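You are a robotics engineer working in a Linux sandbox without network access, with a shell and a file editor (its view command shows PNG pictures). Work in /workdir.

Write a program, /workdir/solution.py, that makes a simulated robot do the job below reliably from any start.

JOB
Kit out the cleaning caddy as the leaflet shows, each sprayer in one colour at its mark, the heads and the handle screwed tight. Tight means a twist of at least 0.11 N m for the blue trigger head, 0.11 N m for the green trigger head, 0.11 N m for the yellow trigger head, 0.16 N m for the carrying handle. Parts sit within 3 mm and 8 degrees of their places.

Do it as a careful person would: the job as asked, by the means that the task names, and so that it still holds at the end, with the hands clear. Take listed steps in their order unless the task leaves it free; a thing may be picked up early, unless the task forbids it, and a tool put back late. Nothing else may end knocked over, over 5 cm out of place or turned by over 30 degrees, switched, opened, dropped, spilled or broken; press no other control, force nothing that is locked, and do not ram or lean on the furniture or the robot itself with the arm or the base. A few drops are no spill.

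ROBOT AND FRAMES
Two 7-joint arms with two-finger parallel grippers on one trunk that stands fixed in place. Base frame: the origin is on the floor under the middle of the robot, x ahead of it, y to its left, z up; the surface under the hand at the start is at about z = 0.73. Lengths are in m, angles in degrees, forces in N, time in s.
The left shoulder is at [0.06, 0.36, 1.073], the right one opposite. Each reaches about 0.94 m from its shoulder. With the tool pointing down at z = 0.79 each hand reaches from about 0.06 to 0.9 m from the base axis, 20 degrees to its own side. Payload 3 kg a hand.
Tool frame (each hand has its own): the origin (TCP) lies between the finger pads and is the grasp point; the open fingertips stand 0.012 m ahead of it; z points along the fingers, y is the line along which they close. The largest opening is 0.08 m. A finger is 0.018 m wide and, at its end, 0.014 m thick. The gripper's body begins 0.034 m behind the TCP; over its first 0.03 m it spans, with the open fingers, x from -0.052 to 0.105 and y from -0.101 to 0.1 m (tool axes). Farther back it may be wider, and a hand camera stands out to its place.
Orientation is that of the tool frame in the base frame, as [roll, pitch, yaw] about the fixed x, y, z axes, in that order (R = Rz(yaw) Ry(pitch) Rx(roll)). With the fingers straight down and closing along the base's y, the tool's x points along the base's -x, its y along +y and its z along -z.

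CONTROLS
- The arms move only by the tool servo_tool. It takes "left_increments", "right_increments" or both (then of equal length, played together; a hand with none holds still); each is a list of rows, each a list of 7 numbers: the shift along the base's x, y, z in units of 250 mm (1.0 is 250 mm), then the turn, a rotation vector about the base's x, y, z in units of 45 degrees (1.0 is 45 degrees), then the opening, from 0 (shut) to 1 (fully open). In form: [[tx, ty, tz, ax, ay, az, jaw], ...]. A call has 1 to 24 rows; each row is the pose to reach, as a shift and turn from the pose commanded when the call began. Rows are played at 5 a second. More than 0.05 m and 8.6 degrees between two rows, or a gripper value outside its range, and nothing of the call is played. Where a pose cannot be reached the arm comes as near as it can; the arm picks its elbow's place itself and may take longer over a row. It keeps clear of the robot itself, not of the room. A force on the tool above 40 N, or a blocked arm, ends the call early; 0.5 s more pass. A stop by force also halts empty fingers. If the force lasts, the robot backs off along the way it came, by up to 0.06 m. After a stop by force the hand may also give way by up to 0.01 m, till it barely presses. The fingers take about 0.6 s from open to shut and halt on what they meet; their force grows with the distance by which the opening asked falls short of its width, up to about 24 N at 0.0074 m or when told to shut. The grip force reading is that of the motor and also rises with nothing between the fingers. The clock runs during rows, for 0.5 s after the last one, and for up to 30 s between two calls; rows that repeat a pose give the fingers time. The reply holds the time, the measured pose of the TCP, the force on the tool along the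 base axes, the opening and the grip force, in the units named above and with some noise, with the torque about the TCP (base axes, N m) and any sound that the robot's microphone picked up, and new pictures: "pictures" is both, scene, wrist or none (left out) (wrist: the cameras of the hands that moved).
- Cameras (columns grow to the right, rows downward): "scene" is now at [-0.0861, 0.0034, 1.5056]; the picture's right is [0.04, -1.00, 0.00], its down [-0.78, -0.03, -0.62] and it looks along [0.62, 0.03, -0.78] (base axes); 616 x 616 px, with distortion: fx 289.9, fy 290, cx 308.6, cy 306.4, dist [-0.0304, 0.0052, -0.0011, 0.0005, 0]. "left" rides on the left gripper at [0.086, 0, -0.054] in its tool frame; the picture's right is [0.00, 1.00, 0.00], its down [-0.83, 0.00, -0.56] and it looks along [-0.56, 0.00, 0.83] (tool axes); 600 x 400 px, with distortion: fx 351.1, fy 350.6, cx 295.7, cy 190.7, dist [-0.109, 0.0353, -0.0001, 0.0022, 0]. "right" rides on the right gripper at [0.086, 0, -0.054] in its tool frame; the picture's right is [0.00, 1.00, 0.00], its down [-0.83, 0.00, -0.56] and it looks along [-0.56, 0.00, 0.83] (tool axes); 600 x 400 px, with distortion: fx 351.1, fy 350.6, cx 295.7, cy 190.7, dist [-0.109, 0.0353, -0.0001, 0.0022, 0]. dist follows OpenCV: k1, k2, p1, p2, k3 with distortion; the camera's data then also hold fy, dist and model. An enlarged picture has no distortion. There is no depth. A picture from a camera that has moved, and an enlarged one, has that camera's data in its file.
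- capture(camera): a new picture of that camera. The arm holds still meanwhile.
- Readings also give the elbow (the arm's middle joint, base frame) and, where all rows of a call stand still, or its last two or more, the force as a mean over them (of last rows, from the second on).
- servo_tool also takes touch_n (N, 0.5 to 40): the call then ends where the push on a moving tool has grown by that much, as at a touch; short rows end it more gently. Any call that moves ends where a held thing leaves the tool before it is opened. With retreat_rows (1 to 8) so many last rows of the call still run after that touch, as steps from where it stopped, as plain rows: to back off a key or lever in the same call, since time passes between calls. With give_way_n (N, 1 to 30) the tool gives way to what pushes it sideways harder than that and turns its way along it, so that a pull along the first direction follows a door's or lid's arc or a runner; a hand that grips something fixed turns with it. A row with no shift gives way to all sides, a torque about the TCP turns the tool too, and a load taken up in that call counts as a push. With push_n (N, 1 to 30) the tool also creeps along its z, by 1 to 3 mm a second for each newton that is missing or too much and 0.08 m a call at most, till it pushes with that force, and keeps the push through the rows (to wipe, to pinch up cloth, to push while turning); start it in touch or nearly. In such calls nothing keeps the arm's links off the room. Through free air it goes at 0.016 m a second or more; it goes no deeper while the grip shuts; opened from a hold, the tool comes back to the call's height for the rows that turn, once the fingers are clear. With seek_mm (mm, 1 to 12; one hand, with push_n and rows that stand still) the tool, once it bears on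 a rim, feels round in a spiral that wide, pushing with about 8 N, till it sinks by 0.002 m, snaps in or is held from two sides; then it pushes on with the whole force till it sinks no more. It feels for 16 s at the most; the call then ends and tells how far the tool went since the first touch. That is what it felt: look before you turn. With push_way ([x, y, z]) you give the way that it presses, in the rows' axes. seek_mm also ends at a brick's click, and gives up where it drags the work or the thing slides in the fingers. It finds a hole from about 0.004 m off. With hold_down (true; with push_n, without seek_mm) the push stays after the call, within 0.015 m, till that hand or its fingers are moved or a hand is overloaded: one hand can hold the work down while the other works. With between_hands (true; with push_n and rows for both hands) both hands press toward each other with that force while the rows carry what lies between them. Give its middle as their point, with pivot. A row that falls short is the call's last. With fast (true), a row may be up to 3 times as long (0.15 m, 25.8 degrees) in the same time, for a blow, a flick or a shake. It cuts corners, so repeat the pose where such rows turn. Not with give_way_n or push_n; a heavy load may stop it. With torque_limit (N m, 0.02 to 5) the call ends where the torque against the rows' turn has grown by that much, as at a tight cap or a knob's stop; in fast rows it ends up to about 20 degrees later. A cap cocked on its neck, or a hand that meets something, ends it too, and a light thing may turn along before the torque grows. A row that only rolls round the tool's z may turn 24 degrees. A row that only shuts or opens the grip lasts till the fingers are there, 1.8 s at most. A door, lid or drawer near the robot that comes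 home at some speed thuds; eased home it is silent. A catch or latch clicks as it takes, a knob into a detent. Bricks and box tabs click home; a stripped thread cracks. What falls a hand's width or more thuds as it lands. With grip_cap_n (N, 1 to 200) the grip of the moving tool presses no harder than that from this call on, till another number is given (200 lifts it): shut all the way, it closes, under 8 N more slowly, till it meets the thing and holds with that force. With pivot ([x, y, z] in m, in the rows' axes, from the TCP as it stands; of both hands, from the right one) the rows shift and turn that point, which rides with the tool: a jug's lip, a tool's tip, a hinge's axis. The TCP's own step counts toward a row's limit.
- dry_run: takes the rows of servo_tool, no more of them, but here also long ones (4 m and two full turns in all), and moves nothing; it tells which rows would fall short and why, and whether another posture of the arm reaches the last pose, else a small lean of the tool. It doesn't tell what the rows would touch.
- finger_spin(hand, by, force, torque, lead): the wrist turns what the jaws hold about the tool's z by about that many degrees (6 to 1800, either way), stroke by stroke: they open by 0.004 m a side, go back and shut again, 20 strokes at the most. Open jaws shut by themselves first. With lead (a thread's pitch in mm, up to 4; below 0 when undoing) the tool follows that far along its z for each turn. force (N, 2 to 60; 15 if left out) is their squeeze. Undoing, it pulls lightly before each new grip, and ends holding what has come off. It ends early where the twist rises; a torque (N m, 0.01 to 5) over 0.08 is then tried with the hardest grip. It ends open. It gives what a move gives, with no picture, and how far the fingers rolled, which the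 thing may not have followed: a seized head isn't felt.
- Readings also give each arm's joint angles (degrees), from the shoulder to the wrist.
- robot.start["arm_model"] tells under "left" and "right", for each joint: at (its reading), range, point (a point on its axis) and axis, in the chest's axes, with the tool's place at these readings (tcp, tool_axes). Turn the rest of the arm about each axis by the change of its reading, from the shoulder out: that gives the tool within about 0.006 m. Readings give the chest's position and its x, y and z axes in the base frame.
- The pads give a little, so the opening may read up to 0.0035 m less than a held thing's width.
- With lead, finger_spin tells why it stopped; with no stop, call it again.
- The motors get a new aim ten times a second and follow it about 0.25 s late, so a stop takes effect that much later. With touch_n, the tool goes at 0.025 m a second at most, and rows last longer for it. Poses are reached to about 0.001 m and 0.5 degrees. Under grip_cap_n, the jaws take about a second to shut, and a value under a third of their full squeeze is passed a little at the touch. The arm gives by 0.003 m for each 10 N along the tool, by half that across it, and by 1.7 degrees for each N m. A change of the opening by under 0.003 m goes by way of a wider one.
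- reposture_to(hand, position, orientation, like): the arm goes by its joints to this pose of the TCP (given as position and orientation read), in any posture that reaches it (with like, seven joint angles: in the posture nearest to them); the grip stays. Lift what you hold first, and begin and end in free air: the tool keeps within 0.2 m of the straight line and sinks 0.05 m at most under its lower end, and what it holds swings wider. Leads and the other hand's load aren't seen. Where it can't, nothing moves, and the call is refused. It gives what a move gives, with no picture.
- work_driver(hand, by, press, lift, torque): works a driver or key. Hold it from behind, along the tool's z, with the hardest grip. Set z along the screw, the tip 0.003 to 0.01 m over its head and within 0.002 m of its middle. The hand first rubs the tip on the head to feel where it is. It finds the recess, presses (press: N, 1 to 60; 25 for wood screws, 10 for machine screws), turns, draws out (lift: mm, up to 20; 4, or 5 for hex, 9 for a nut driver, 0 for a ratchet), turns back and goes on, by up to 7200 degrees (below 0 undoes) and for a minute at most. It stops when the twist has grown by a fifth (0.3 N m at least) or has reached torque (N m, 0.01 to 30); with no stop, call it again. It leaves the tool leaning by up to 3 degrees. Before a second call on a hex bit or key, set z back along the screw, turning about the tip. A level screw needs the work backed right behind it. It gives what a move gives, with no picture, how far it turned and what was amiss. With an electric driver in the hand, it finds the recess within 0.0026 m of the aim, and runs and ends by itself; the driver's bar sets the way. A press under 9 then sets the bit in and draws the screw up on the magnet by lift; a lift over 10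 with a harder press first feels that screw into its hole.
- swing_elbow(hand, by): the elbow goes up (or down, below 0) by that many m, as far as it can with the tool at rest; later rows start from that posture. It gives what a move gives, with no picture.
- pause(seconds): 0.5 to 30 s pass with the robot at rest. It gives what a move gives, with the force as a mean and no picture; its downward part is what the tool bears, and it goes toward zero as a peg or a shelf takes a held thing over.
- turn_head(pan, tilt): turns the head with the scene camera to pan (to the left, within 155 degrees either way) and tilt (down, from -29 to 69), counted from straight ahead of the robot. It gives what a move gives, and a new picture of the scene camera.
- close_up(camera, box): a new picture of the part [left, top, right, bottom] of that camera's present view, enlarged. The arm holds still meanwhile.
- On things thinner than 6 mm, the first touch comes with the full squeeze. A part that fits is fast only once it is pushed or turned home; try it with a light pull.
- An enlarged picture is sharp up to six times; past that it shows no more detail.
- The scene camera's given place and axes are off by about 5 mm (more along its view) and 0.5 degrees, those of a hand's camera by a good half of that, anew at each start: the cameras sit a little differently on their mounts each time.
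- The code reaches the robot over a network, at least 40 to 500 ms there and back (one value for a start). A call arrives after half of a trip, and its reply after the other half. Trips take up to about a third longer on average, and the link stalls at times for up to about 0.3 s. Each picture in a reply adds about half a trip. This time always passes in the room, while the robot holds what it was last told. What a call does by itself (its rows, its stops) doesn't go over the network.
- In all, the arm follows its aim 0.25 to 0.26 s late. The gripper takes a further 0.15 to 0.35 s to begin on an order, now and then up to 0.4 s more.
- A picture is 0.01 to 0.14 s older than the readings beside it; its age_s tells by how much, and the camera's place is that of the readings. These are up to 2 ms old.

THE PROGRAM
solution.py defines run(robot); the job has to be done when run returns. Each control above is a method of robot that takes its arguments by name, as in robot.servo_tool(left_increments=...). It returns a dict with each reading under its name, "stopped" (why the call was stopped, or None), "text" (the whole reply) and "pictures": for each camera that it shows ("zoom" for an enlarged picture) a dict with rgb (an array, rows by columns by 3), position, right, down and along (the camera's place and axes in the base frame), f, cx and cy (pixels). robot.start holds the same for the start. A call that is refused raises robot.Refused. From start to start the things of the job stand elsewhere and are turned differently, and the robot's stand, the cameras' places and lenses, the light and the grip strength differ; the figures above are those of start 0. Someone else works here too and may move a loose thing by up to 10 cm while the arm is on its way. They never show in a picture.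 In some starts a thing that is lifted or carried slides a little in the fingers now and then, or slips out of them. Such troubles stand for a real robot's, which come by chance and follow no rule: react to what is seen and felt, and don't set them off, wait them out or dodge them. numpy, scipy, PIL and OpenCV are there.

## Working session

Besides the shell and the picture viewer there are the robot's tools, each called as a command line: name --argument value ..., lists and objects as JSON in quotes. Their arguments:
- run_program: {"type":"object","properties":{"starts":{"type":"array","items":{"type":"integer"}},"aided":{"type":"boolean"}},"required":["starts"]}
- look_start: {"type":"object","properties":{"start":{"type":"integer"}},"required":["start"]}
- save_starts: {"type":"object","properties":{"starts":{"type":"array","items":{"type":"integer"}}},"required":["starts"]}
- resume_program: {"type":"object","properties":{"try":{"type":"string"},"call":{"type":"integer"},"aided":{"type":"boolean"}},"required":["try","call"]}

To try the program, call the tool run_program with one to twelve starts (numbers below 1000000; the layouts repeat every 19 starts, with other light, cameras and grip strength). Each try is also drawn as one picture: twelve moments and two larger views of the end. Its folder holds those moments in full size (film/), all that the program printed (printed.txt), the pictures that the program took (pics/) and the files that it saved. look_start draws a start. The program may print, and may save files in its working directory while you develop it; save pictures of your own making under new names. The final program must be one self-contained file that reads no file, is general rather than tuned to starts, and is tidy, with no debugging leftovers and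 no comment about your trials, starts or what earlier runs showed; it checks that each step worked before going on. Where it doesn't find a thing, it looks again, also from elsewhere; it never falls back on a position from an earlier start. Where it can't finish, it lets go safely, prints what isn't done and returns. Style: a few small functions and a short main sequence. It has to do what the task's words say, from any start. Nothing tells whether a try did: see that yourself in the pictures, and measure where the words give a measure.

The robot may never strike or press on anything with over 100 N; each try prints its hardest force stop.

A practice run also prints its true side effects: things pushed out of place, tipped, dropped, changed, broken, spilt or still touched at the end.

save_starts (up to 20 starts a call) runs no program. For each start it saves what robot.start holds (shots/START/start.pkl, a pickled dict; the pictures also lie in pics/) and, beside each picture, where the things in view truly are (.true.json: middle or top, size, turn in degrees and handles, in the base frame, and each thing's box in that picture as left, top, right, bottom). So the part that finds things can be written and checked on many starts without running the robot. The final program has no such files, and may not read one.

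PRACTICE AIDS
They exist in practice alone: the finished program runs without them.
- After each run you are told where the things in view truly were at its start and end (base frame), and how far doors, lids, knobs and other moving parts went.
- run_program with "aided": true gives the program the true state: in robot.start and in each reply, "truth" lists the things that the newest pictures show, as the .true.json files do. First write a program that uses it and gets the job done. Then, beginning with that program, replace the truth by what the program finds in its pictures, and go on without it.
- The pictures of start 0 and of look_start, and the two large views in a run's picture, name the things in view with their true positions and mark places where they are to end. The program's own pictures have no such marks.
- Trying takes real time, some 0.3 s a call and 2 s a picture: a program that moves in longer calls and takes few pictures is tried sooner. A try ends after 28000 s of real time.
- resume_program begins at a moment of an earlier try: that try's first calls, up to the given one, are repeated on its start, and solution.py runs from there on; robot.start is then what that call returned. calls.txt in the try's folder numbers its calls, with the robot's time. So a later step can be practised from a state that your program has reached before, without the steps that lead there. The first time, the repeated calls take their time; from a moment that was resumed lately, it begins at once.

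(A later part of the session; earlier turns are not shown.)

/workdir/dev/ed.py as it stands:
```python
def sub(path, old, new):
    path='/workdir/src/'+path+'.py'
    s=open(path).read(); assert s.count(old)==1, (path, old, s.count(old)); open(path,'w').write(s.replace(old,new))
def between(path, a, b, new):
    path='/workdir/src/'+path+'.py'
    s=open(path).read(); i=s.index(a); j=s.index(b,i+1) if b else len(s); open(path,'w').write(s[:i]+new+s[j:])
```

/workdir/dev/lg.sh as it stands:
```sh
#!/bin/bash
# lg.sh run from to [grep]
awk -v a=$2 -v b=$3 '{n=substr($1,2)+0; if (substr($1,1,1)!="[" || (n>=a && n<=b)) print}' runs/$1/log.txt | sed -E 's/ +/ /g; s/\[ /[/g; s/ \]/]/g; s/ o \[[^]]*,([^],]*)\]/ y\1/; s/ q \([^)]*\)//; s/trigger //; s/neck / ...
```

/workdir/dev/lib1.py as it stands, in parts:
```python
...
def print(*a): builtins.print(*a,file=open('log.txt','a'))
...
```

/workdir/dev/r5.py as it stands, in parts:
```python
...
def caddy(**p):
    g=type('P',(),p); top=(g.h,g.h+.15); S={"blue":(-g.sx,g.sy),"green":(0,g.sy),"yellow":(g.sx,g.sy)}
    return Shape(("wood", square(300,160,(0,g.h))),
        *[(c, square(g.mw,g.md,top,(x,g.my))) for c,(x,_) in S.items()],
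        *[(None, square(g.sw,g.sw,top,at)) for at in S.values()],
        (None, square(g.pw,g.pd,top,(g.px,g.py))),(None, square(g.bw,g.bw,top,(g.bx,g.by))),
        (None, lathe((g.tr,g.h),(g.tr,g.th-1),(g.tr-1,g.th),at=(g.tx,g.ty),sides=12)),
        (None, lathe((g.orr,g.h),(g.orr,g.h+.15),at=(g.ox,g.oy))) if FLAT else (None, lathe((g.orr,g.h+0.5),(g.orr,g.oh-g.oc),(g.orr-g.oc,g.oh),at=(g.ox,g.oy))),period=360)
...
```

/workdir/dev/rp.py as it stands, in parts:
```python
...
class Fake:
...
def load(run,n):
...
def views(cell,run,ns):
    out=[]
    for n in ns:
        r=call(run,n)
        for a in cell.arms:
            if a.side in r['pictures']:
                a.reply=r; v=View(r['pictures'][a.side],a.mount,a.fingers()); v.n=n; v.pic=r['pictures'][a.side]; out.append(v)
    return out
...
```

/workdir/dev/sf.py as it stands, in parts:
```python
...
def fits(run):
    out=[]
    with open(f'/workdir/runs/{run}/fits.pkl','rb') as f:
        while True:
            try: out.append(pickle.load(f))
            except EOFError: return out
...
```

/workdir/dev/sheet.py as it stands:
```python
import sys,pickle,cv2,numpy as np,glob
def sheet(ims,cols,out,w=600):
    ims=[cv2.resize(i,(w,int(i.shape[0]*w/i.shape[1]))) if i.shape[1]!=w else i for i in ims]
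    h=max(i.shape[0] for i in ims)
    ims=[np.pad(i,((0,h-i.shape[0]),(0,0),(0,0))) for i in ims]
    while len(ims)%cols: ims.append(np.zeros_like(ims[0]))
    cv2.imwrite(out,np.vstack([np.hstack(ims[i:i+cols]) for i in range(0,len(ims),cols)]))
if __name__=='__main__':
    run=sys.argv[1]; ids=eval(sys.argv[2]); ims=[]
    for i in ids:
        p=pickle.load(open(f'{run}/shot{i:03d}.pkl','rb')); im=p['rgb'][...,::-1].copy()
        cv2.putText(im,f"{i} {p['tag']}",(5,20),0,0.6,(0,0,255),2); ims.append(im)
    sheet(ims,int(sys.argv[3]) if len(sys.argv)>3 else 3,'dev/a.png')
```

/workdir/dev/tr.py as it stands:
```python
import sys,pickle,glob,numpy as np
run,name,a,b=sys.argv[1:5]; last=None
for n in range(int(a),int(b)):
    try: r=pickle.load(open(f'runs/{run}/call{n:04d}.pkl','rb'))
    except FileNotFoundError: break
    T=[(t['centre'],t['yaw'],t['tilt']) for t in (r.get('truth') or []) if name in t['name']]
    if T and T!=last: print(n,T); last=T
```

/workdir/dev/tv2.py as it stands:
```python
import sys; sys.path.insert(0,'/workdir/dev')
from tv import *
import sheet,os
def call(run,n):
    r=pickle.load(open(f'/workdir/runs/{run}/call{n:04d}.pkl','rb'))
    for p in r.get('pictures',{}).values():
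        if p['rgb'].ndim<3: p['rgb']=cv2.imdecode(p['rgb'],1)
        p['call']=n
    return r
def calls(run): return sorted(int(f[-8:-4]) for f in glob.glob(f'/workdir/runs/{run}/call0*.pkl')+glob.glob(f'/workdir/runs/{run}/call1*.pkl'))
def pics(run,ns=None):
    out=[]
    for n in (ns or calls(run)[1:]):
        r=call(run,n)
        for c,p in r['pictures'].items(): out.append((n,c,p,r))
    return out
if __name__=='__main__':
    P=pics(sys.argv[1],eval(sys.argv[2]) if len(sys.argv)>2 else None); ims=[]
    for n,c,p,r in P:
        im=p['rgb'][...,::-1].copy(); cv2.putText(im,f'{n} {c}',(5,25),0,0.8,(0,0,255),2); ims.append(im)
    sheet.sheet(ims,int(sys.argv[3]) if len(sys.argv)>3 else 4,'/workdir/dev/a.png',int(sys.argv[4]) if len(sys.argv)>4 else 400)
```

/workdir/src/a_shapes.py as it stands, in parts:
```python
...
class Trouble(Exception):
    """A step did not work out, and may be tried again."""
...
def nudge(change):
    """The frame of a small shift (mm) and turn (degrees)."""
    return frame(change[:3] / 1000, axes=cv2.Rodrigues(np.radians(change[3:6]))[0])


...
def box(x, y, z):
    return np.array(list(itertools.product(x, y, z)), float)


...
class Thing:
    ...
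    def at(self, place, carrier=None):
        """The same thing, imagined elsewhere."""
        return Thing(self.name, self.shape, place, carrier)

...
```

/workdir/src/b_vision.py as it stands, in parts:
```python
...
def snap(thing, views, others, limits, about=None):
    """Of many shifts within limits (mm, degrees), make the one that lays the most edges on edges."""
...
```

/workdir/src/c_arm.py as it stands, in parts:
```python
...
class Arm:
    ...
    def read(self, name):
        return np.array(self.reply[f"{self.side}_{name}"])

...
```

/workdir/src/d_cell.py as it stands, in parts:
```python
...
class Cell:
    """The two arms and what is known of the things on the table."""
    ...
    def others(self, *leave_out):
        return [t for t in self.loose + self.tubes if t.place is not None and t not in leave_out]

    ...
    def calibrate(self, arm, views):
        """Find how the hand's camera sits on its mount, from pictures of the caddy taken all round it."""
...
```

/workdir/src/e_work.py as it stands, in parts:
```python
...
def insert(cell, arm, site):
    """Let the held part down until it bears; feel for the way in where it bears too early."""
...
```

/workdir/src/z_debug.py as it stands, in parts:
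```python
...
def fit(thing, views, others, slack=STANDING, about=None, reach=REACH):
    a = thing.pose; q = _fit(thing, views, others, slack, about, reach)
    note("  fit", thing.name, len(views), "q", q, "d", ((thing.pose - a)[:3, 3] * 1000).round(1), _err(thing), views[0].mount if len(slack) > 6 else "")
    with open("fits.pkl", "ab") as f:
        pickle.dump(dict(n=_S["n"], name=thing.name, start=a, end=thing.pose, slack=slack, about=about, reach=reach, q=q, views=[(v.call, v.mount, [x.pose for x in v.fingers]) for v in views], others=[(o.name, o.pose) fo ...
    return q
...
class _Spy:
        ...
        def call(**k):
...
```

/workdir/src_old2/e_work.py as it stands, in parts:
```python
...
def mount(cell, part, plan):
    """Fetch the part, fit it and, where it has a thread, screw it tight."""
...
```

run_program --starts '[410,411,412,413,414,415,416,417,418,426]' --aided true

```text
start 410: the program ran to its end; ended at 1069 s after 323 calls; force stops 0; side effects: none; picture: runs/031_start410/film.png
truly, at the start (base frame, m): cleaning caddy middle [0.471, -0.085, 0.751], turned 30.0 degrees; blue-banded bottle middle [0.561, 0.181, 0.782], turned 2.0 degrees; blue neck ring middle [0.351, 0.306, 0.734], turned -85.0 degrees; dip tube middle [0.48, 0.244, 0.797], turned -91.0 degrees; green-banded bottle middle [0.261, 0.172, 0.782], turned 92.0 degrees; green neck ring middle [0.32, 0.125, 0.734], turned -87.0 degrees; dip tube middle [0.479, 0.194, 0.797], turned -91.0 degrees; yellow-banded bottle middle [0.587, 0.275, 0.782], turned -28.0 degrees; yellow neck ring middle [0.259, 0.107, 0.734], turned 151.0 degrees; dip tube middle [0.479, 0.144, 0.797], turned -91.0 degrees; pumice block middle [0.638, -0.447, 0.748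], turned 11.0 degrees; round scrubbing brush middle [0.434, -0.273, 0.76], turned 89.0 degrees; small orange funnel middle [0.42, -0.451, 0.759], turned 94.0 degrees; blue trigger head middle [0.332, -0.365, 0.756], turned 159.0 degrees; green trigger head middle [0.286, -0.468, 0.756], turned -8.0 degrees; yellow trigger head middle [0.239, -0.159, 0.756], turned -93.0 degrees
truly, at the end (base frame, m): cleaning caddy middle [0.471, -0.085, 0.751], turned 30.0 degrees; blue-banded bottle middle [0.365, -0.1, 0.79], turned 27.0 degrees; blue neck ring middle [0.365, -0.1, 0.82], turned -76.0 degrees; green-banded bottle middle [0.452, -0.05, 0.79], turned 117.0 degrees; green neck ring middle [0.451, -0.049, 0.82], turned -90.0 degrees; dip tube middle [0.452, -0.05, 0.803], turned -93.0 degrees; yellow-banded bottle middle [0.538, -0.001, 0.79], turned -63.0 degrees; yellow neck ring middle [0.538, -0.001, 0.82], turned 147.0 degrees; dip tube middle [0.364, -0.099, 0.803], turned 72.0 degrees; pumice block middle [0.404, -0.169, 0.756], turned 31.0 degrees; round scrubbing brush middle [0.586, -0.064, 0.768], turned 137.0 degrees; small orange funnel middle [0.539, -0.101, 0.789], turned 179.0 degrees; blue trigger head middle [0.357, -0.104, 0.854], turned 32.0 degrees; green trigger head middle [0.444, -0.054, 0.854], turned 30.0 degrees; yellow trigger head middle [0.531, -0.005, 0.854], turned 29.0 degrees; carrying handle middle [0.484, -0.106, 0.838], turned 32.0 degrees
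Setback: test drop.
Setback: the green trigger head has moved.
Setback: the green trigger head has moved.
Setback: test drop.
Setback: the blue trigger head has moved.
Setback: the blue trigger head is gone from its place.
Setback: the brush has moved.
Setback: test drop.

start 411: the program ran to its end; ended at 1761 s after 430 calls; force stops 0; side effects: none; picture: runs/031_start411/film.png
truly, at the start (base frame, m): cleaning caddy middle [0.645, -0.006, 0.751], turned 25.0 degrees; blue-banded bottle middle [0.478, 0.211, 0.782], turned 18.0 degrees; blue neck ring middle [0.43, 0.069, 0.734], turned 108.0 degrees; dip tube middle [0.676, 0.293, 0.797], turned -98.0 degrees; green-banded bottle middle [0.505, 0.328, 0.782], turned 160.0 degrees; green neck ring middle [0.514, 0.471, 0.734], turned 39.0 degrees; dip tube middle [0.669, 0.244, 0.797], turned -98.0 degrees; yellow-banded bottle middle [0.767, 0.304, 0.782], turned 131.0 degrees; yellow neck ring middle [0.418, 0.325, 0.734], turned -178.0 degrees; dip tube middle [0.662, 0.194, 0.797], turned -98.0 degrees; pumice block middle [0.589, -0.312, 0.748], turned -109.0 degrees; round scrubbing brush middle [0.564, -0.408, 0.76], turned 82.0 degrees; small orange funnel middle [0.515, -0.272, 0.759], turned 19.0 degrees; blue trigger head middle [0.398, -0.273, 0.756], turned -24.0 degrees; green trigger head middle [0.439, -0.386, 0.756], turned -23.0 degrees; yellow trigger head middle [0.48, -0.18, 0.756], turned 10.0 degrees
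truly, at the end (base frame, m): cleaning caddy middle [0.645, -0.006, 0.751], turned 25.0 degrees; blue-banded bottle middle [0.537, -0.012, 0.79], turned 22.0 degrees; blue neck ring middle [0.537, -0.012, 0.82], turned 99.0 degrees; dip tube middle [0.719, 0.072, 0.803], turned 34.0 degrees; green-banded bottle middle [0.628, 0.03, 0.79], turned 112.0 degrees; green neck ring middle [0.627, 0.03, 0.82], turned 32.0 degrees; yellow-banded bottle middle [0.718, 0.072, 0.79], turned 112.0 degrees; yellow neck ring middle [0.718, 0.071, 0.82], turned 172.0 degrees; pumice block middle [0.57, -0.085, 0.756], turned -155.0 degrees; round scrubbing brush middle [0.76, 0.004, 0.768], turned -148.0 degrees; small orange funnel middle [0.71, -0.028, 0.789], turned 64.0 degrees; blue trigger head middle [0.529, -0.016, 0.854], turned 24.0 degrees; green trigger head middle [0.62, 0.026, 0.854], turned 24.0 degrees; yellow trigger head middle [0.71, 0.068, 0.854], turned 25.0 degrees; carrying handle middle [0.655, -0.029, 0.838], turned 26.0 degrees
Setback: test drop.
Setback: the arm fell short.
Setback: the dip tube of the yellow bottle is gone from its place.
Setback: the dip tube of the yellow bottle could not be grasped.
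Setback: test drop.
Setback: the pumice is gone from its place.
Setback: test drop.
Setback: the pumice has moved.
Setback: the pumice has moved.
Setback: the pumice has moved.
Setback: the pumice has moved.
Setback: the pumice has moved.

start 412: the program ran to its end; ended at 1289 s after 372 calls; force stops 0; side effects: none; picture: runs/031_start412/film.png
truly, at the start (base frame, m): cleaning caddy middle [0.45, -0.05, 0.751], turned -90.0 degrees; blue-banded bottle middle [0.264, 0.015, 0.782], turned 2.0 degrees; blue neck ring middle [0.332, -0.002, 0.734], turned -148.0 degrees; dip tube middle [0.596, 0.265, 0.797], turned -96.0 degrees; green-banded bottle middle [0.458, 0.162, 0.782], turned 125.0 degrees; green neck ring middle [0.261, -0.077, 0.734], turned 63.0 degrees; dip tube middle [0.59, 0.215, 0.797], turned -96.0 degrees; yellow-banded bottle middle [0.598, -0.019, 0.782], turned -176.0 degrees; yellow neck ring middle [0.314, 0.09, 0.734], turned 56.0 degrees; dip tube middle [0.585, 0.165, 0.797], turned -96.0 degrees; pumice block middle [0.58, -0.158, 0.748], turned 175.0 degrees; round scrubbing brush middle [0.331, -0.535, 0.76], turned -72.0 degrees; small orange funnel middle [0.631, -0.251, 0.759], turned -162.0 degrees; blue trigger head middle [0.514, -0.409, 0.756], turned 51.0 degrees; green trigger head middle [0.279, -0.316, 0.756], turned -122.0 degrees; yellow trigger head middle [0.426, -0.273, 0.756], turned 113.0 degrees
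truly, at the end (base frame, m): cleaning caddy middle [0.448, -0.051, 0.751], turned -90.0 degrees; blue-banded bottle middle [0.488, 0.049, 0.79], turned -3.0 degrees; blue neck ring middle [0.488, 0.049, 0.82], turned -151.0 degrees; dip tube middle [0.487, -0.15, 0.803], turned -93.0 degrees; green-banded bottle middle [0.488, -0.051, 0.79], turned 88.0 degrees; green neck ring middle [0.488, -0.051, 0.82], turned 58.0 degrees; dip tube middle [0.488, -0.05, 0.803], turned -92.0 degrees; yellow-banded bottle middle [0.487, -0.151, 0.79], turned 177.0 degrees; yellow neck ring middle [0.487, -0.151, 0.82], turned 38.0 degrees; dip tube middle [0.488, 0.048, 0.803], turned -93.0 degrees; pumice block middle [0.408, 0.049, 0.756], turned -91.0 degrees; round scrubbing brush middle [0.408, -0.16, 0.768], turned 54.0 degrees; small orange funnel middle [0.401, -0.101, 0.789], turned -93.0 degrees; blue trigger head middle [0.488, 0.058, 0.854], turned -91.0 degrees; green trigger head middle [0.488, -0.042, 0.854], turned -89.0 degrees; yellow trigger head middle [0.487, -0.142, 0.854], turned -90.0 degrees
Setback: test drop.
Setback: test drop.
Setback: test drop.

start 413: the program ran to its end; ended at 963 s after 293 calls; force stops 0; side effects: none; picture: runs/031_start413/film.png
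truly, at the start (base frame, m): cleaning caddy middle [0.532, -0.072, 0.751], turned -89.0 degrees; blue-banded bottle middle [0.329, 0.278, 0.782], turned 8.0 degrees; blue neck ring middle [0.38, -0.038, 0.734], turned 153.0 degrees; dip tube middle [0.58, 0.289, 0.797], turned -95.0 degrees; green-banded bottle middle [0.387, 0.413, 0.782], turned 109.0 degrees; green neck ring middle [0.666, 0.01, 0.734], turned 38.0 degrees; dip tube middle [0.576, 0.239, 0.797], turned -95.0 degrees; yellow-banded bottle middle [0.73, 0.385, 0.782], turned 26.0 degrees; yellow neck ring middle [0.343, 0.094, 0.734], turned 114.0 degrees; dip tube middle [0.572, 0.189, 0.797], turned -95.0 degrees; pumice block middle [0.7, -0.267, 0.748], turned 169.0 degrees; round scrubbing brush middle [0.496, -0.502, 0.76], turned 163.0 degrees; small orange funnel middle [0.674, -0.347, 0.759], turned -85.0 degrees; blue trigger head middle [0.445, -0.383, 0.756], turned -48.0 degrees; green trigger head middle [0.333, -0.493, 0.756], turned 121.0 degrees; yellow trigger head middle [0.435, -0.286, 0.756], turned -162.0 degrees
truly, at the end (base frame, m): cleaning caddy middle [0.531, -0.072, 0.751], turned -90.0 degrees; blue-banded bottle middle [0.57, 0.028, 0.79], turned -2.0 degrees; blue neck ring middle [0.57, 0.028, 0.82], turned 148.0 degrees; dip tube middle [0.571, -0.171, 0.803], turned -91.0 degrees; green-banded bottle middle [0.571, -0.072, 0.79], turned 88.0 degrees; green neck ring middle [0.571, -0.072, 0.82], turned 36.0 degrees; dip tube middle [0.571, -0.071, 0.803], turned -92.0 degrees; yellow-banded bottle middle [0.571, -0.172, 0.79], turned -2.0 degrees; yellow neck ring middle [0.571, -0.172, 0.82], turned 112.0 degrees; dip tube middle [0.57, 0.028, 0.803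], turned -92.0 degrees; pumice block middle [0.489, 0.028, 0.756], turned 90.0 degrees; round scrubbing brush middle [0.493, -0.182, 0.768], turned 163.0 degrees; small orange funnel middle [0.484, -0.123, 0.789], turned 178.0 degrees; blue trigger head middle [0.57, 0.037, 0.854], turned -88.0 degrees; green trigger head middle [0.571, -0.063, 0.854], turned -90.0 degrees; yellow trigger head middle [0.572, -0.163, 0.854], turned -90.0 degrees
Setback: test drop.
Setback: test drop.
Setback: test drop.

start 414: the program ran to its end; ended at 383 s after 138 calls; force stops 0; side effects: none; picture: runs/031_start414/film.png
truly, at the start (base frame, m): cleaning caddy middle [0.467, -0.018, 0.751], turned -160.0 degrees; blue-banded bottle middle [0.543, 0.167, 0.782], turned 74.0 degrees; blue neck ring middle [0.403, 0.323, 0.734], turned 180.0 degrees; dip tube middle [0.54, 0.35, 0.797], turned -90.0 degrees; green-banded bottle middle [0.368, 0.526, 0.782], turned 105.0 degrees; green neck ring middle [0.341, 0.2, 0.734], turned -41.0 degrees; dip tube middle [0.54, 0.3, 0.797], turned -90.0 degrees; yellow-banded bottle middle [0.416, 0.233, 0.782], turned -133.0 degrees; yellow neck ring middle [0.679, 0.237, 0.734], turned -59.0 degrees; dip tube middle [0.54, 0.25, 0.797], turned -90.0 degrees; pumice block middle [0.481, -0.33, 0.748], turned -156.0 degrees; round scrubbing brush middle [0.49, -0.207, 0.76], turned -129.0 degrees; small orange funnel middle [0.66, -0.387, 0.759], turned -7.0 degrees; blue trigger head middle [0.302, -0.332, 0.756], turned 50.0 degrees; green trigger head middle [0.432, -0.42, 0.756], turned -30.0 degrees; yellow trigger head middle [0.371, -0.217, 0.756], turned 100.0 degrees
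truly, at the end (base frame, m): cleaning caddy middle [0.467, -0.018, 0.751], turned -160.0 degrees; blue-banded bottle middle [0.543, 0.167, 0.782], turned 74.0 degrees; blue neck ring middle [0.403, 0.323, 0.734], turned 180.0 degrees; dip tube middle [0.54, 0.35, 0.797], turned -90.0 degrees; green-banded bottle middle [0.368, 0.526, 0.782], turned 105.0 degrees; green neck ring middle [0.341, 0.2, 0.734], turned -41.0 degrees; dip tube middle [0.54, 0.3, 0.797], turned -90.0 degrees; yellow-banded bottle middle [0.416, 0.233, 0.782], turned -133.0 degrees; yellow neck ring middle [0.679, 0.237, 0.734], turned -59.0 degrees; dip tube middle [0.54, 0.25, 0.797], turned -90.0 degrees; pumice block middle [0.481, -0.33, 0.748], turned -156.0 degrees; round scrubbing brush middle [0.49, -0.207, 0.76], turned -129.0 degrees; small orange funnel middle [0.66, -0.387, 0.759], turned -7.0 degrees; blue trigger head middle [0.302, -0.332, 0.756], turned 50.0 degrees; green trigger head middle [0.432, -0.42, 0.756], turned -30.0 degrees; yellow trigger head middle [0.371, -0.217, 0.756], turned 100.0 degrees
Setback: the caddy is not seen clearly.
Setback: the caddy is not seen clearly.
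Setback: the caddy is not seen clearly.
Setback: the caddy is not seen clearly.
Setback: the caddy is not seen clearly.
Setback: the caddy is not seen clearly.
Setback: the caddy is not seen clearly.
Setback: the caddy is not seen clearly.
Stopped: too many setbacks. Not done: blue bottle, green bottle, yellow bottle, blue neck ring, green neck ring, yellow neck ring, dip tube of the blue bottle, dip tube of the green bottle, dip tube of the yellow bottle, blue trigger head, green trigger head, yellow trigger head, handle, brush, pumice, funnel.

start 415: the program ran to its end; ended at 930 s after 301 calls; force stops 0; side effects: none; picture: runs/031_start415/film.png
truly, at the start (base frame, m): cleaning caddy middle [0.586, -0.078, 0.751], turned -66.0 degrees; blue-banded bottle middle [0.36, 0.168, 0.782], turned 109.0 degrees; blue neck ring middle [0.404, 0.008, 0.734], turned -169.0 degrees; dip tube middle [0.64, 0.25, 0.797], turned -90.0 degrees; green-banded bottle middle [0.527, 0.342, 0.782], turned -96.0 degrees; green neck ring middle [0.39, -0.091, 0.734], turned -95.0 degrees; dip tube middle [0.64, 0.2, 0.797], turned -90.0 degrees; yellow-banded bottle middle [0.48, 0.192, 0.782], turned -28.0 degrees; yellow neck ring middle [0.387, 0.257, 0.734], turned 132.0 degrees; dip tube middle [0.64, 0.15, 0.797], turned -90.0 degrees; pumice block middle [0.601, -0.458, 0.748], turned -180.0 degrees; round scrubbing brush middle [0.758, -0.465, 0.76], turned -100.0 degrees; small orange funnel middle [0.572, -0.297, 0.759], turned -9.0 degrees; blue trigger head middle [0.514, -0.36, 0.756], turned 0.0 degrees; green trigger head middle [0.409, -0.448, 0.756], turned -135.0 degrees; yellow trigger head middle [0.365, -0.187, 0.756],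 turned 84.0 degrees
truly, at the end (base frame, m): cleaning caddy middle [0.586, -0.079, 0.751], turned -66.0 degrees; blue-banded bottle middle [0.581, 0.029, 0.79], turned 112.0 degrees; blue neck ring middle [0.58, 0.029, 0.82], turned -163.0 degrees; green-banded bottle middle [0.622, -0.062, 0.79], turned -159.0 degrees; green neck ring middle [0.621, -0.063, 0.82], turned -102.0 degrees; dip tube middle [0.621, -0.062, 0.803], turned -100.0 degrees; yellow-banded bottle middle [0.663, -0.153, 0.79], turned -69.0 degrees; yellow neck ring middle [0.663, -0.153, 0.82], turned 125.0 degrees; dip tube middle [0.581, 0.03, 0.803], turned -98.0 degrees; pumice block middle [0.509, -0.004, 0.756], turned 114.0 degrees; round scrubbing brush middle [0.595, -0.194, 0.768], turned -92.0 degrees; small orange funnel middle [0.564, -0.144, 0.789], turned -15.0 degrees; blue trigger head middle [0.577, 0.037, 0.854], turned -66.0 degrees; green trigger head middle [0.618, -0.054, 0.854], turned -65.0 degrees; yellow trigger head middle [0.66, -0.145, 0.854], turned -67.0 degrees; carrying handle middle [0.563, -0.089, 0.838], turned -67.0 degrees
Setback: test drop.
Setback: test drop.
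Setback: test drop.
Setback: the handle could not be grasped.

start 416: the program ran to its end; ended at 979 s after 296 calls; force stops 0; side effects: none; picture: runs/031_start416/film.png
truly, at the start (base frame, m): cleaning caddy middle [0.445, -0.054, 0.751], turned 108.0 degrees; blue-banded bottle middle [0.337, 0.396, 0.782], turned -116.0 degrees; blue neck ring middle [0.457, 0.245, 0.734], turned 136.0 degrees; dip tube middle [0.583, 0.289, 0.797], turned -88.0 degrees; green-banded bottle middle [0.674, 0.175, 0.782], turned -153.0 degrees; green neck ring middle [0.355, 0.244, 0.734], turned -86.0 degrees; dip tube middle [0.584, 0.239, 0.797], turned -88.0 degrees; yellow-banded bottle middle [0.636, 0.057, 0.782], turned -41.0 degrees; yellow neck ring middle [0.342, 0.171, 0.734], turned -69.0 degrees; dip tube middle [0.586, 0.189, 0.797], turned -88.0 degrees; pumice block middle [0.623, -0.323, 0.748], turned 27.0 degrees; round scrubbing brush middle [0.531, -0.287, 0.76], turned -41.0 degrees; small orange funnel middle [0.708, -0.421, 0.759], turned -46.0 degrees; blue trigger head middle [0.412, -0.373, 0.756], turned -14.0 degrees; green trigger head middle [0.348, -0.457, 0.756], turned -153.0 degrees; yellow trigger head middle [0.423, -0.297, 0.756], turned -158.0 degrees
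truly, at the end (base frame, m): cleaning caddy middle [0.445, -0.054, 0.751], turned 108.0 degrees; blue-banded bottle middle [0.438, -0.162, 0.79], turned -75.0 degrees; blue neck ring middle [0.437, -0.162, 0.82], turned 135.0 degrees; dip tube middle [0.375, 0.028, 0.803], turned -90.0 degrees; green-banded bottle middle [0.407, -0.067, 0.79], turned -165.0 degrees; green neck ring middle [0.407, -0.067, 0.82], turned -84.0 degrees; yellow-banded bottle middle [0.375, 0.028, 0.79], turned -75.0 degrees; yellow neck ring middle [0.375, 0.028, 0.82], turned -68.0 degrees; pumice block middle [0.514, -0.138, 0.756], turned -72.0 degrees; round scrubbing brush middle [0.449, 0.064, 0.768], turned 67.0 degrees; small orange funnel middle [0.474, 0.008, 0.789], turned 83.0 degrees; blue trigger head middle [0.441, -0.17, 0.854], turned 107.0 degrees; green trigger head middle [0.409, -0.075, 0.854], turned 107.0 degrees; yellow trigger head middle [0.378, 0.02, 0.854], turned 107.0 degrees; carrying handle middle [0.468, -0.047, 0.838], turned -72.0 degrees; tube rack middle [0.584, 0.239, 0.783], turned -88.0 degrees
Setback: test drop.
Setback: test drop.
Setback: test drop.

start 417: the program ran to its end; ended at 978 s after 291 calls; force stops 0; side effects: none; picture: runs/031_start417/film.png
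truly, at the start (base frame, m): cleaning caddy middle [0.439, -0.086, 0.751], turned -85.0 degrees; blue-banded bottle middle [0.614, 0.002, 0.782], turned 65.0 degrees; blue neck ring middle [0.393, 0.229, 0.734], turned -75.0 degrees; dip tube middle [0.496, 0.287, 0.797], turned -74.0 degrees; green-banded bottle middle [0.343, 0.167, 0.782], turned 83.0 degrees; green neck ring middle [0.303, 0.265, 0.734], turned -155.0 degrees; dip tube middle [0.51, 0.239, 0.797], turned -74.0 degrees; yellow-banded bottle middle [0.286, -0.084, 0.782], turned 161.0 degrees; yellow neck ring middle [0.294, 0.044, 0.734], turned 128.0 degrees; dip tube middle [0.523, 0.191, 0.797], turned -74.0 degrees; pumice block middle [0.437, -0.403, 0.748], turned -119.0 degrees; round scrubbing brush middle [0.657, -0.481, 0.76], turned 31.0 degrees; small orange funnel middle [0.528, -0.426, 0.759], turned 18.0 degrees; blue trigger head middle [0.276, -0.299, 0.756], turned 10.0 degrees; green trigger head middle [0.359, -0.396, 0.756], turned 94.0 degrees; yellow trigger head middle [0.447, -0.316, 0.756], turned 152.0 degrees
truly, at the end (base frame, m): cleaning caddy middle [0.439, -0.087, 0.751], turned -85.0 degrees; blue-banded bottle middle [0.47, 0.017, 0.79], turned 92.0 degrees; blue neck ring middle [0.47, 0.016, 0.82], turned -71.0 degrees; dip tube middle [0.487, -0.183, 0.803], turned -74.0 degrees; green-banded bottle middle [0.479, -0.083, 0.79], turned 92.0 degrees; green neck ring middle [0.479, -0.084, 0.82], turned -156.0 degrees; dip tube middle [0.479, -0.083, 0.803], turned -74.0 degrees; yellow-banded bottle middle [0.487, -0.183, 0.79], turned -178.0 degrees; yellow neck ring middle [0.487, -0.183, 0.82], turned 127.0 degrees; dip tube middle [0.47, 0.016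, 0.803], turned -71.0 degrees; pumice block middle [0.391, 0.01, 0.756], turned 95.0 degrees; round scrubbing brush middle [0.408, -0.199, 0.768], turned 17.0 degrees; small orange funnel middle [0.397, -0.14, 0.789], turned 123.0 degrees; blue trigger head middle [0.469, 0.025, 0.854], turned -84.0 degrees; green trigger head middle [0.478, -0.075, 0.854], turned -86.0 degrees; yellow trigger head middle [0.486, -0.174, 0.854], turned -86.0 degrees
Setback: the green neck ring has moved.
Setback: test drop.
Setback: test drop.
Setback: test drop.

start 418: the program ran to its end; ended at 1517 s after 397 calls; force stops 0; side effects: none; picture: runs/031_start418/film.png
truly, at the start (base frame, m): cleaning caddy middle [0.585, -0.007, 0.751], turned -90.0 degrees; blue-banded bottle middle [0.698, 0.273, 0.782], turned -62.0 degrees; blue neck ring middle [0.463, 0.136, 0.734], turned 171.0 degrees; dip tube middle [0.558, 0.411, 0.797], turned -87.0 degrees; green-banded bottle middle [0.445, 0.044, 0.782], turned -3.0 degrees; green neck ring middle [0.433, 0.343, 0.734], turned 123.0 degrees; dip tube middle [0.561, 0.361, 0.797], turned -87.0 degrees; yellow-banded bottle middle [0.534, 0.205, 0.782], turned -99.0 degrees; yellow neck ring middle [0.375, 0.012, 0.734], turned 56.0 degrees; dip tube middle [0.563, 0.311, 0.797], turned -87.0 degrees; pumice block middle [0.596, -0.364, 0.748], turned 96.0 degrees; round scrubbing brush middle [0.727, -0.059, 0.76], turned 53.0 degrees; small orange funnel middle [0.44, -0.086, 0.759], turned -18.0 degrees; blue trigger head middle [0.441, -0.269, 0.756], turned -82.0 degrees; green trigger head middle [0.524, -0.42, 0.756], turned -71.0 degrees; yellow trigger head middle [0.528, -0.291, 0.756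], turned -58.0 degrees
truly, at the end (base frame, m): cleaning caddy middle [0.584, -0.007, 0.751], turned -91.0 degrees; blue-banded bottle middle [0.625, 0.093, 0.79], turned 176.0 degrees; blue neck ring middle [0.625, 0.092, 0.82], turned 167.0 degrees; dip tube middle [0.624, -0.107, 0.803], turned -77.0 degrees; green-banded bottle middle [0.624, -0.007, 0.79], turned -3.0 degrees; green neck ring middle [0.624, -0.007, 0.82], turned 122.0 degrees; dip tube middle [0.624, -0.007, 0.803], turned -48.0 degrees; yellow-banded bottle middle [0.623, -0.107, 0.79], turned -94.0 degrees; yellow neck ring middle [0.623, -0.107, 0.82], turned 57.0 degrees; dip tube middle [0.625, 0.093, 0.803], turned -93.0 degrees; pumice block middle [0.545, 0.094, 0.756], turned -91.0 degrees; round scrubbing brush middle [0.543, -0.116, 0.768], turned -65.0 degrees; small orange funnel middle [0.536, -0.057, 0.789], turned 50.0 degrees; blue trigger head middle [0.625, 0.101, 0.854], turned -91.0 degrees; green trigger head middle [0.624, 0.001, 0.854], turned -91.0 degrees; yellow trigger head middle [0.623, -0.099, 0.854], turned -91.0 degrees
Setback: stopped in row 15 (left hand): the held thing left the tool; the commanded pose is now the measured one.
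Setback: test drop.
Setback: test drop.
Setback: the arm fell short.
Setback: the dip tube of the green bottle could not be grasped.
Setback: the pumice has moved.
Setback: test drop.

start 426: the program ran to its end; ended at 1169 s after 343 calls; force stops 0; side effects: none; picture: runs/031_start426/film.png
truly, at the start (base frame, m): cleaning caddy middle [0.442, 0.089, 0.751], turned -95.0 degrees; blue-banded bottle middle [0.433, 0.612, 0.782], turned -110.0 degrees; blue neck ring middle [0.352, 0.559, 0.734], turned 111.0 degrees; dip tube middle [0.537, 0.423, 0.797], turned -86.0 degrees; green-banded bottle middle [0.63, 0.338, 0.782], turned 114.0 degrees; green neck ring middle [0.453, 0.443, 0.734], turned -177.0 degrees; dip tube middle [0.541, 0.373, 0.797], turned -86.0 degrees; yellow-banded bottle middle [0.391, 0.297, 0.782], turned -174.0 degrees; yellow neck ring middle [0.303, 0.336, 0.734], turned 62.0 degrees; dip tube middle [0.544, 0.323, 0.797], turned -86.0 degrees; pumice block middle [0.497, -0.25, 0.748], turned 5.0 degrees; round scrubbing brush middle [0.419, -0.4, 0.76], turned -130.0 degrees; small orange funnel middle [0.312, -0.146, 0.759], turned 138.0 degrees; blue trigger head middle [0.445, -0.14, 0.756], turned 76.0 degrees; green trigger head middle [0.438, -0.321, 0.756], turned 8.0 degrees; yellow trigger head middle [0.293, -0.042, 0.756], turned -177.0 degrees
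truly, at the end (base frame, m): cleaning caddy middle [0.439, 0.086, 0.751], turned -95.0 degrees; blue-banded bottle middle [0.487, 0.183, 0.79], turned -98.0 degrees; blue neck ring middle [0.487, 0.183, 0.82], turned 102.0 degrees; green-banded bottle middle [0.479, 0.083, 0.79], turned 83.0 degrees; green neck ring middle [0.479, 0.084, 0.82], turned -171.0 degrees; yellow-banded bottle middle [0.47, -0.017, 0.79], turned 172.0 degrees; yellow neck ring middle [0.47, -0.017, 0.82], turned 65.0 degrees; pumice block middle [0.408, 0.189, 0.756], turned 85.0 degrees; round scrubbing brush middle [0.391, -0.019, 0.768], turned -175.0 degrees; small orange funnel middle [0.388, 0.041, 0.789], turned -18.0 degrees; blue trigger head middle [0.489, 0.191, 0.854], turned -100.0 degrees; green trigger head middle [0.48, 0.092, 0.854], turned -96.0 degrees; yellow trigger head middle [0.471, -0.008, 0.854], turned -96.0 degrees; carrying handle middle [0.414, 0.089, 0.838], turned -94.0 degrees; tube rack middle [0.541, 0.373, 0.783], turned -86.0 degrees
Setback: the green trigger head could not be grasped again.
Setback: test drop.
Setback: the handle has moved.
Setback: the handle has moved.
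Setback: the handle could not be grasped.
Setback: test drop.
Setback: test drop.
Setback: the blue trigger head has moved.
```

```bash
cd /workdir; W=170 dev/lg.sh 031_start414 0 36 "fit|search|SETB" | head -32; python dev/tv2.py 031_start414 "[1,2,3,5,6,7,9,10,11,12,13,14,15,16,17,18]" 4 320
```

```text
[11 20] search caddy 8 (3.02 1.27 1.10 0.63 0.47)
[11 20] fit caddy 8 q 0.76 d [0.3 -0.3 0.] ERR [2.1 -5. 0.] yaw 0.1
[11 20] fit caddy 2 q 0.91 d [0. 0. 0.] ERR [2.1 -5. 0.] yaw 0.1 tilt 0.0/0 [2.54 -1.25 3.67 -0.12 -0.22 -0.32 0.]
[11 20] search leaflet 2 (0.69 0.50 0.37 0.34 0.32)
[11 20] fit leaflet 2 q 0.91 d [0.1 0.5 0.] 
[11 20] fit table 8 q 0.69 d [0.3 0.1 0.] 
[14 33] fit caddy 6 q 0.95 d [-2.7 0.9 0.] ERR [-0.5 -0.2 0.] yaw 0.1 tilt 0.0/0 [1.32 -2.29 -2.79 0.25 0.11 0.24 -0.26]
[18 48] fit caddy 6 q 0.42 d [-0.2 -2.6 0.] ERR [-3.1 3.4 0.] yaw 0.4 tilt 0.0/0 [-1.35 3.82 -3.44 0.46 0.51 -0.61 -0.03]
[18 48] SETBACK the caddy is not seen clearly
[28 67] search caddy 8 (2.89 1.39 1.16 1.07 0.48)
[28 67] fit caddy 8 q 0.70 d [0.8 -0.4 0.] ERR [0.3 -2.8 0.] yaw 0.9
[28 67] fit caddy 2 q 0.90 d [0. -0. 0.] ERR [0.3 -2.8 0.] yaw 0.9 tilt 0.0/0 [3.57 0.53 2.3 -0.15 -0.47 -1.06 0.]
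[28 67] search leaflet 2 (0.75 0.48 0.34 0.33 0.29)
[28 67] fit leaflet 2 q 0.87 d [0.5 0.5 0.] 
[28 67] fit table 8 q 0.67 d [0. 1.7 0.] 
[31 81] fit caddy 6 q 0.94 d [0.3 -0.2 0.] ERR [-0.4 -0.4 0.] yaw 0.1 tilt 0.0/0 [0.85 -2.16 -2.85 0.28 0.12 0.29 -0.29]
[35 95] fit caddy 6 q 0.43 d [-0.8 -2.8 0.] ERR [-3.7 3. 0.] yaw 0.3 tilt 0.0/0 [-1.97 4.55 -3.06 0.49 0.55 -0.42 -0.14]
[35 95] SETBACK the caddy is not seen clearly
```

View /workdir/dev/a.png

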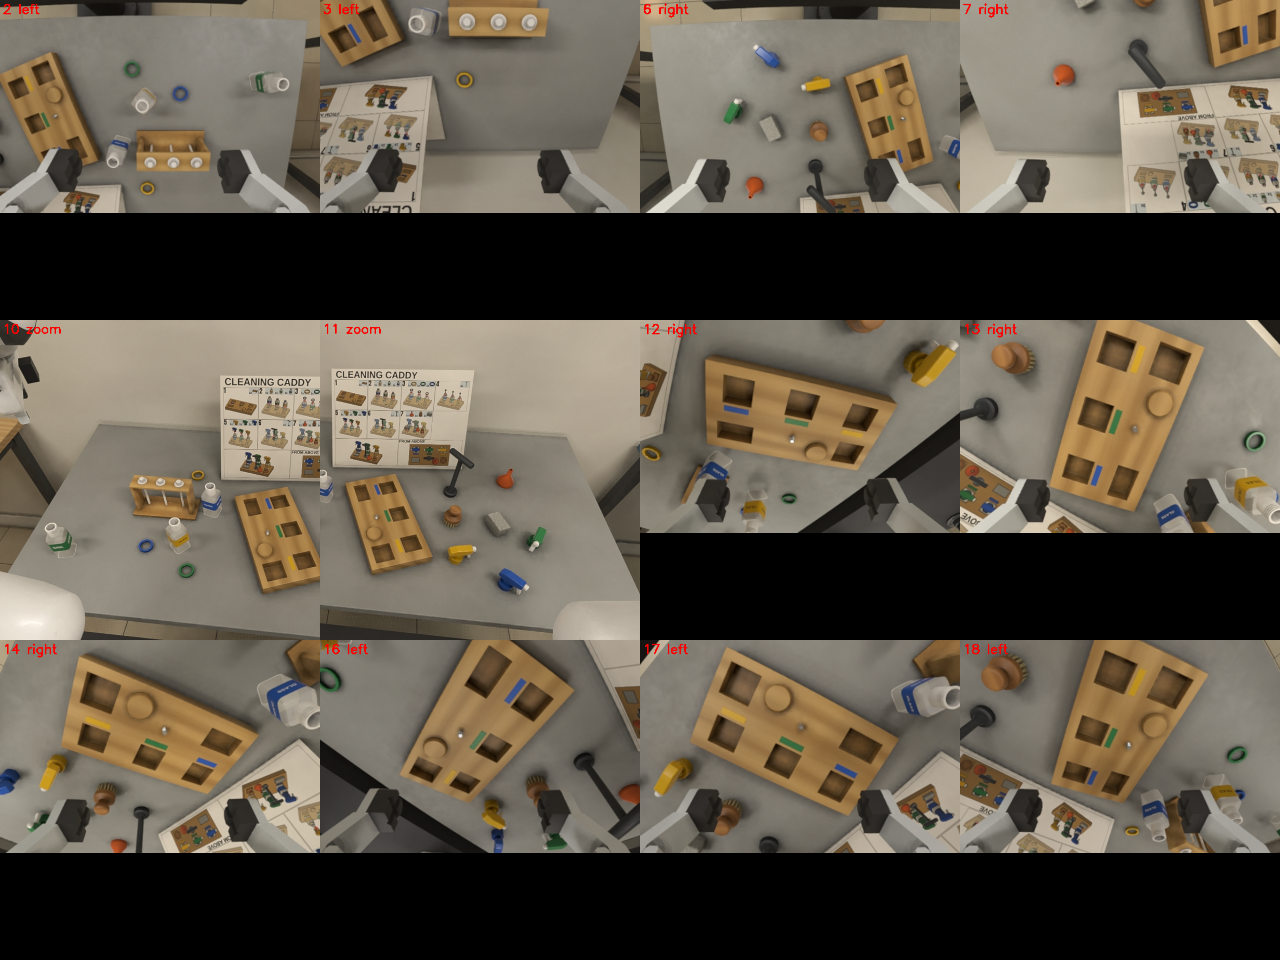

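```bash
cd /workdir; cat > dev/t_cal.py <<'EOF'
# calibration benchmark: t_cal.py i/N sigma_mm
import sys,os; sys.path.insert(0,'/workdir/dev')
from rp import *
import rp
if os.environ.get('PATCH'): exec(open(os.environ['PATCH']).read(),rp.__dict__)
i,N=map(int,sys.argv[1].split('/')); sig=float(sys.argv[2]); rng=np.random.default_rng(i)
runs=[os.path.basename(d) for d in sorted(glob.glob('runs/02[89]_*')+glob.glob('runs/03*'))][i::N]
out=[]
for run in runs:
    st=pickle.load(open(f'runs/{run}/call0000.pkl','rb')); F=[];f=open(f'runs/{run}/fits.pkl','rb')
    while len(F)<12:
        try: F.append(pickle.load(f))
        except EOFError: break
    for x in [x for x in F if x['name']=='caddy' and len(x['slack'])==13 and x['slack'][0]==10][:2]:
        cell=Cell(Fake(st)); ns=[v[0] for v in x['views']]; side=list(call(run,ns[-1])['pictures'])[0]; arm=cell.arms[side=='right']
        good=max([y for y in F if y['name']=='caddy' and len(y['slack'])==13 and y['slack'][0]==10],key=lambda y:y['q'])['end']
        V=views(cell,run,ns); extra=np.r_[rng.normal(0,sig,3),rng.normal(0,sig/10,3)]
        for v in V: v.given=v.given@nudge(extra)
        cell.caddy.place=good@nudge(np.r_[rng.normal(0,4,2),0,0,0,rng.normal(0,.5)]); cell.leaflet.place=dict(x['others']).get('leaflet')
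        it=iter(V[3:]); cell.glance=lambda *a:next(it); n=[0]
        def vant(*a): n[0]+=1; return [0] if n[0]<=len(V)-3 else []
        cell.vantage=vant; t0=time.process_time()
        try: cell.calibrate(arm,V[:3]); e=np.linalg.norm((cell.caddy.pose-good)[:3,3])*1000; r=f'{e:.0f}'
        except Trouble: r='FAIL'
        if sig==0 and (r=='FAIL' or x['q']<.85 or abs(arm.mount[:2]).max()>4): print(run,side,round(x['q'],2),r,arm.mount)
        out.append(r)
print(' '.join(out),f'{time.process_time()-t0:.1f}s')
EOF
export OMP_NUM_THREADS=1; (python dev/t_cal.py 0/1 0 > /tmp/a.txt 2>&1 & python dev/t_cal.py 0/1 3 > /tmp/b.txt 2>&1; wait); cat /tmp/a.txt /tmp/b.txt
```

```text
028_start335 left 0.85 1 [-1.45  2.01  2.19 -0.05  0.16  0.17  0.06]
030_start400 left 0.84 0 [-0.04  2.47 -4.81 -0.01  0.22 -0.02 -0.11]
030_start409 left 0.9 0 [-5.14  0.83  0.38  0.43  0.26 -0.03  0.08]
031_start414 left 0.42 FAIL [0. 0. 0. 0. 0. 0. 0.]
031_start418 right 0.95 0 [ 0.61  4.41  5.3  -0.12 -0.01 -0.06  0.17]
1 0 0 1 0 0 1 0 0 0 0 1 0 1 0 0 1 0 0 0 0 0 0 0 0 0 0 0 0 0 0 0 0 0 0 0 0 0 0 0 0 0 0 0 0 0 0 0 0 0 0 0 0 FAIL 0 0 0 0 0 0 0 0 0 0 0.2s
1 0 0 1 0 0 1 0 0 0 0 1 0 1 0 FAIL 1 0 0 0 0 0 0 0 0 0 FAIL 0 0 0 0 0 0 FAIL 0 0 0 0 0 0 FAIL 0 FAIL 0 0 0 0 4 0 0 0 0 0 FAIL 0 0 0 0 0 0 0 0 0 0 0.2s
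```

```bash
cd /workdir; cat > /tmp/e.py <<'EOF'
import sys; sys.path.insert(0,'dev')
from ed import *
between('d_cell','        others, slack = self.others(self.caddy), (10, 10','    def overview','''        others, slack, trials = self.others(self.caddy), (10, 10, 0, 0, 0, 2, 3, 3, 3, 0.4, 0.4, 0.4, 0.3), []
        for shift in box((0, -5, 5), (0, -5, 5), [0]):
            seen = self.caddy.at(self.caddy.pose)
            for view in views:
                view.mount = np.r_[shift, np.zeros(4)]
            snap(seen, views[-3:], others, (20, 20, 0, 0, 0, 3))
            quality = fit(seen, views, others, slack, reach=(8, 6, 4, 3, 2, 1.5, 1, 1))
            trials.append((quality - np.linalg.norm(shift) / 500, seen.pose, views[0].mount))
        quality, pose, mount = max(trials, key=lambda trial: trial[0])
        if quality < 0.65:
            raise Trouble("the caddy is not seen clearly")
        self.caddy.pose = pose
        for camera in [arm, *views]:
            camera.mount = mount

''')
EOF
python /tmp/e.py; export OMP_NUM_THREADS=1; (python dev/t_cal.py 0/1 0 > /tmp/a.txt 2>&1 & python dev/t_cal.py 0/1 4 > /tmp/b.txt 2>&1; wait); cat /tmp/a.txt /tmp/b.txt
```

```text
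028_start335 left 0.85 1 [-1.45  2.01  2.19 -0.05  0.16  0.17  0.06]
030_start400 left 0.84 0 [-0.04  2.47 -4.81 -0.01  0.22 -0.02 -0.11]
030_start409 left 0.9 0 [-5.14  0.83  0.38  0.43  0.26 -0.03  0.08]
031_start414 left 0.42 1 [ 4.15  3.13 -2.4   0.12  0.36 -0.16 -0.17]
031_start418 right 0.95 0 [ 0.61  4.41  5.3  -0.12 -0.01 -0.06  0.17]
1 0 0 1 0 0 1 0 0 0 0 1 0 1 0 0 1 0 0 0 0 0 0 0 0 0 0 0 0 0 0 0 0 0 0 0 0 0 0 0 0 0 0 0 0 0 0 0 0 0 0 0 0 1 0 0 0 0 0 0 0 0 0 0 1.8s
1 0 0 1 0 0 1 0 0 0 0 1 0 1 0 0 1 0 0 0 0 0 0 0 0 0 2 0 0 0 0 0 0 0 0 0 0 0 0 0 0 0 0 0 0 0 0 0 0 0 0 0 0 FAIL 0 0 0 0 0 0 0 0 0 0 1.8s
```

```bash
cd /workdir; W=200 dev/lg.sh 031_start426 0 400 "SETBACK|identified|HARNESS|tighten|reviewed|settled.*head"; python dev/tr.py 031_start426 "blue trig" 150 400 | tail -12
```

```text
[102 331] SETBACK the green head could not be grasped again
[122 388] tightened green head 745.39 (0 0 0.04 0.15 0.25 0.38)
[124 391] settled green head 0.87 [-0. -0.74 -0.22] 0.13 -1.55
[133 418] settled blue head 0.89 [0.26 0. -0.14] 0.44 -0.08
[151 473] tightened blue head 737.19 (0 0 0.15 0.24 0.32)
[153 477] settled blue head 0.85 [0.21 0.75 -0.5] 0.12 -0.56
[173 539] tightened yellow head 737.34 (0 0 0.03 0.24 0.37)
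[175 543] settled yellow head 0.82 [-0.17 -0.44 -0.64] 0.31 -1.11
[178 550] HARNESS handle 10 17 [0.47 0.04 1.07 -105.89 0.]
[180 555] SETBACK test drop
[191 599] identified handle 0.85 [387.99 2.62 779.57] 106.34 None
[191 599] reviewed blue head 0.17
[191 599] reviewed green head 0.88
[191 599] reviewed yellow head 0.02
[203 665] identified handle 0.82 [685.36 -239.32 750.62] 94.70 None
[205 677] SETBACK the handle has moved
[207 684] SETBACK the handle has moved
[209 690] SETBACK the handle could not be grasped
[214 709] identified handle 0.80 [685.56 -238.8 750.2] 94.48 None
[255 842] tightened handle 1437.87 (0 0 0.13 0.15 0.18 0.22 0.21 0.25 0.24)
[268 880] HARNESS pumice 22 28 [0.36 0.19 0.93 174.96 33.8]
[271 890] SETBACK test drop
[278 914] identified pumice 0.68 [302.82 199.39 730.] 0.00 None
[278 914] reviewed blue head 0.47
[278 914] reviewed green head 0.71
[278 914] reviewed yellow head 1.06
[278 914] reviewed handle -0.31
[282 942] HARNESS funnel 11 21 [0.32 -0.02 0.86 160.39 34.]
[284 947] SETBACK test drop
[291 971] identified funnel 0.62 [258.24 12.43 756.98] 111.44 None
[291 971] reviewed blue head 10.57
[291 971] reviewed green head -1.58
[291 971] reviewed yellow head 1.81
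[291 971] reviewed handle 0.49
[293 986] SETBACK the blue head has moved
[301 997] tightened blue head 734.63 (0 0 0.07 0.46 0.55)
[303 1000] settled blue head 0.85 [-0.07 0.85 -0.56] 0.27 -5.76
[315 1042] identified funnel 0.96 [417.37 -209.59 730.] 0.00 None
[315 1042] reviewed handle -15.83
151 [([0.491, 0.193, 0.855], -96.0, 0)]
152 [([0.492, 0.194, 0.854], -96.0, 0)]
232 [([0.49, 0.193, 0.854], -95.0, 0)]
234 [([0.489, 0.193, 0.854], -95.0, 0)]
242 [([0.488, 0.192, 0.854], -95.0, 0)]
296 [([0.487, 0.192, 0.855], -94.0, 0)]
297 [([0.487, 0.192, 0.854], -94.0, 0)]
299 [([0.488, 0.192, 0.855], -97.0, 0)]
300 [([0.488, 0.192, 0.855], -98.0, 0)]
301 [([0.489, 0.192, 0.854], -101.0, 0)]
302 [([0.489, 0.192, 0.854], -100.0, 0)]
323 [([0.489, 0.191, 0.854], -100.0, 0)]
```

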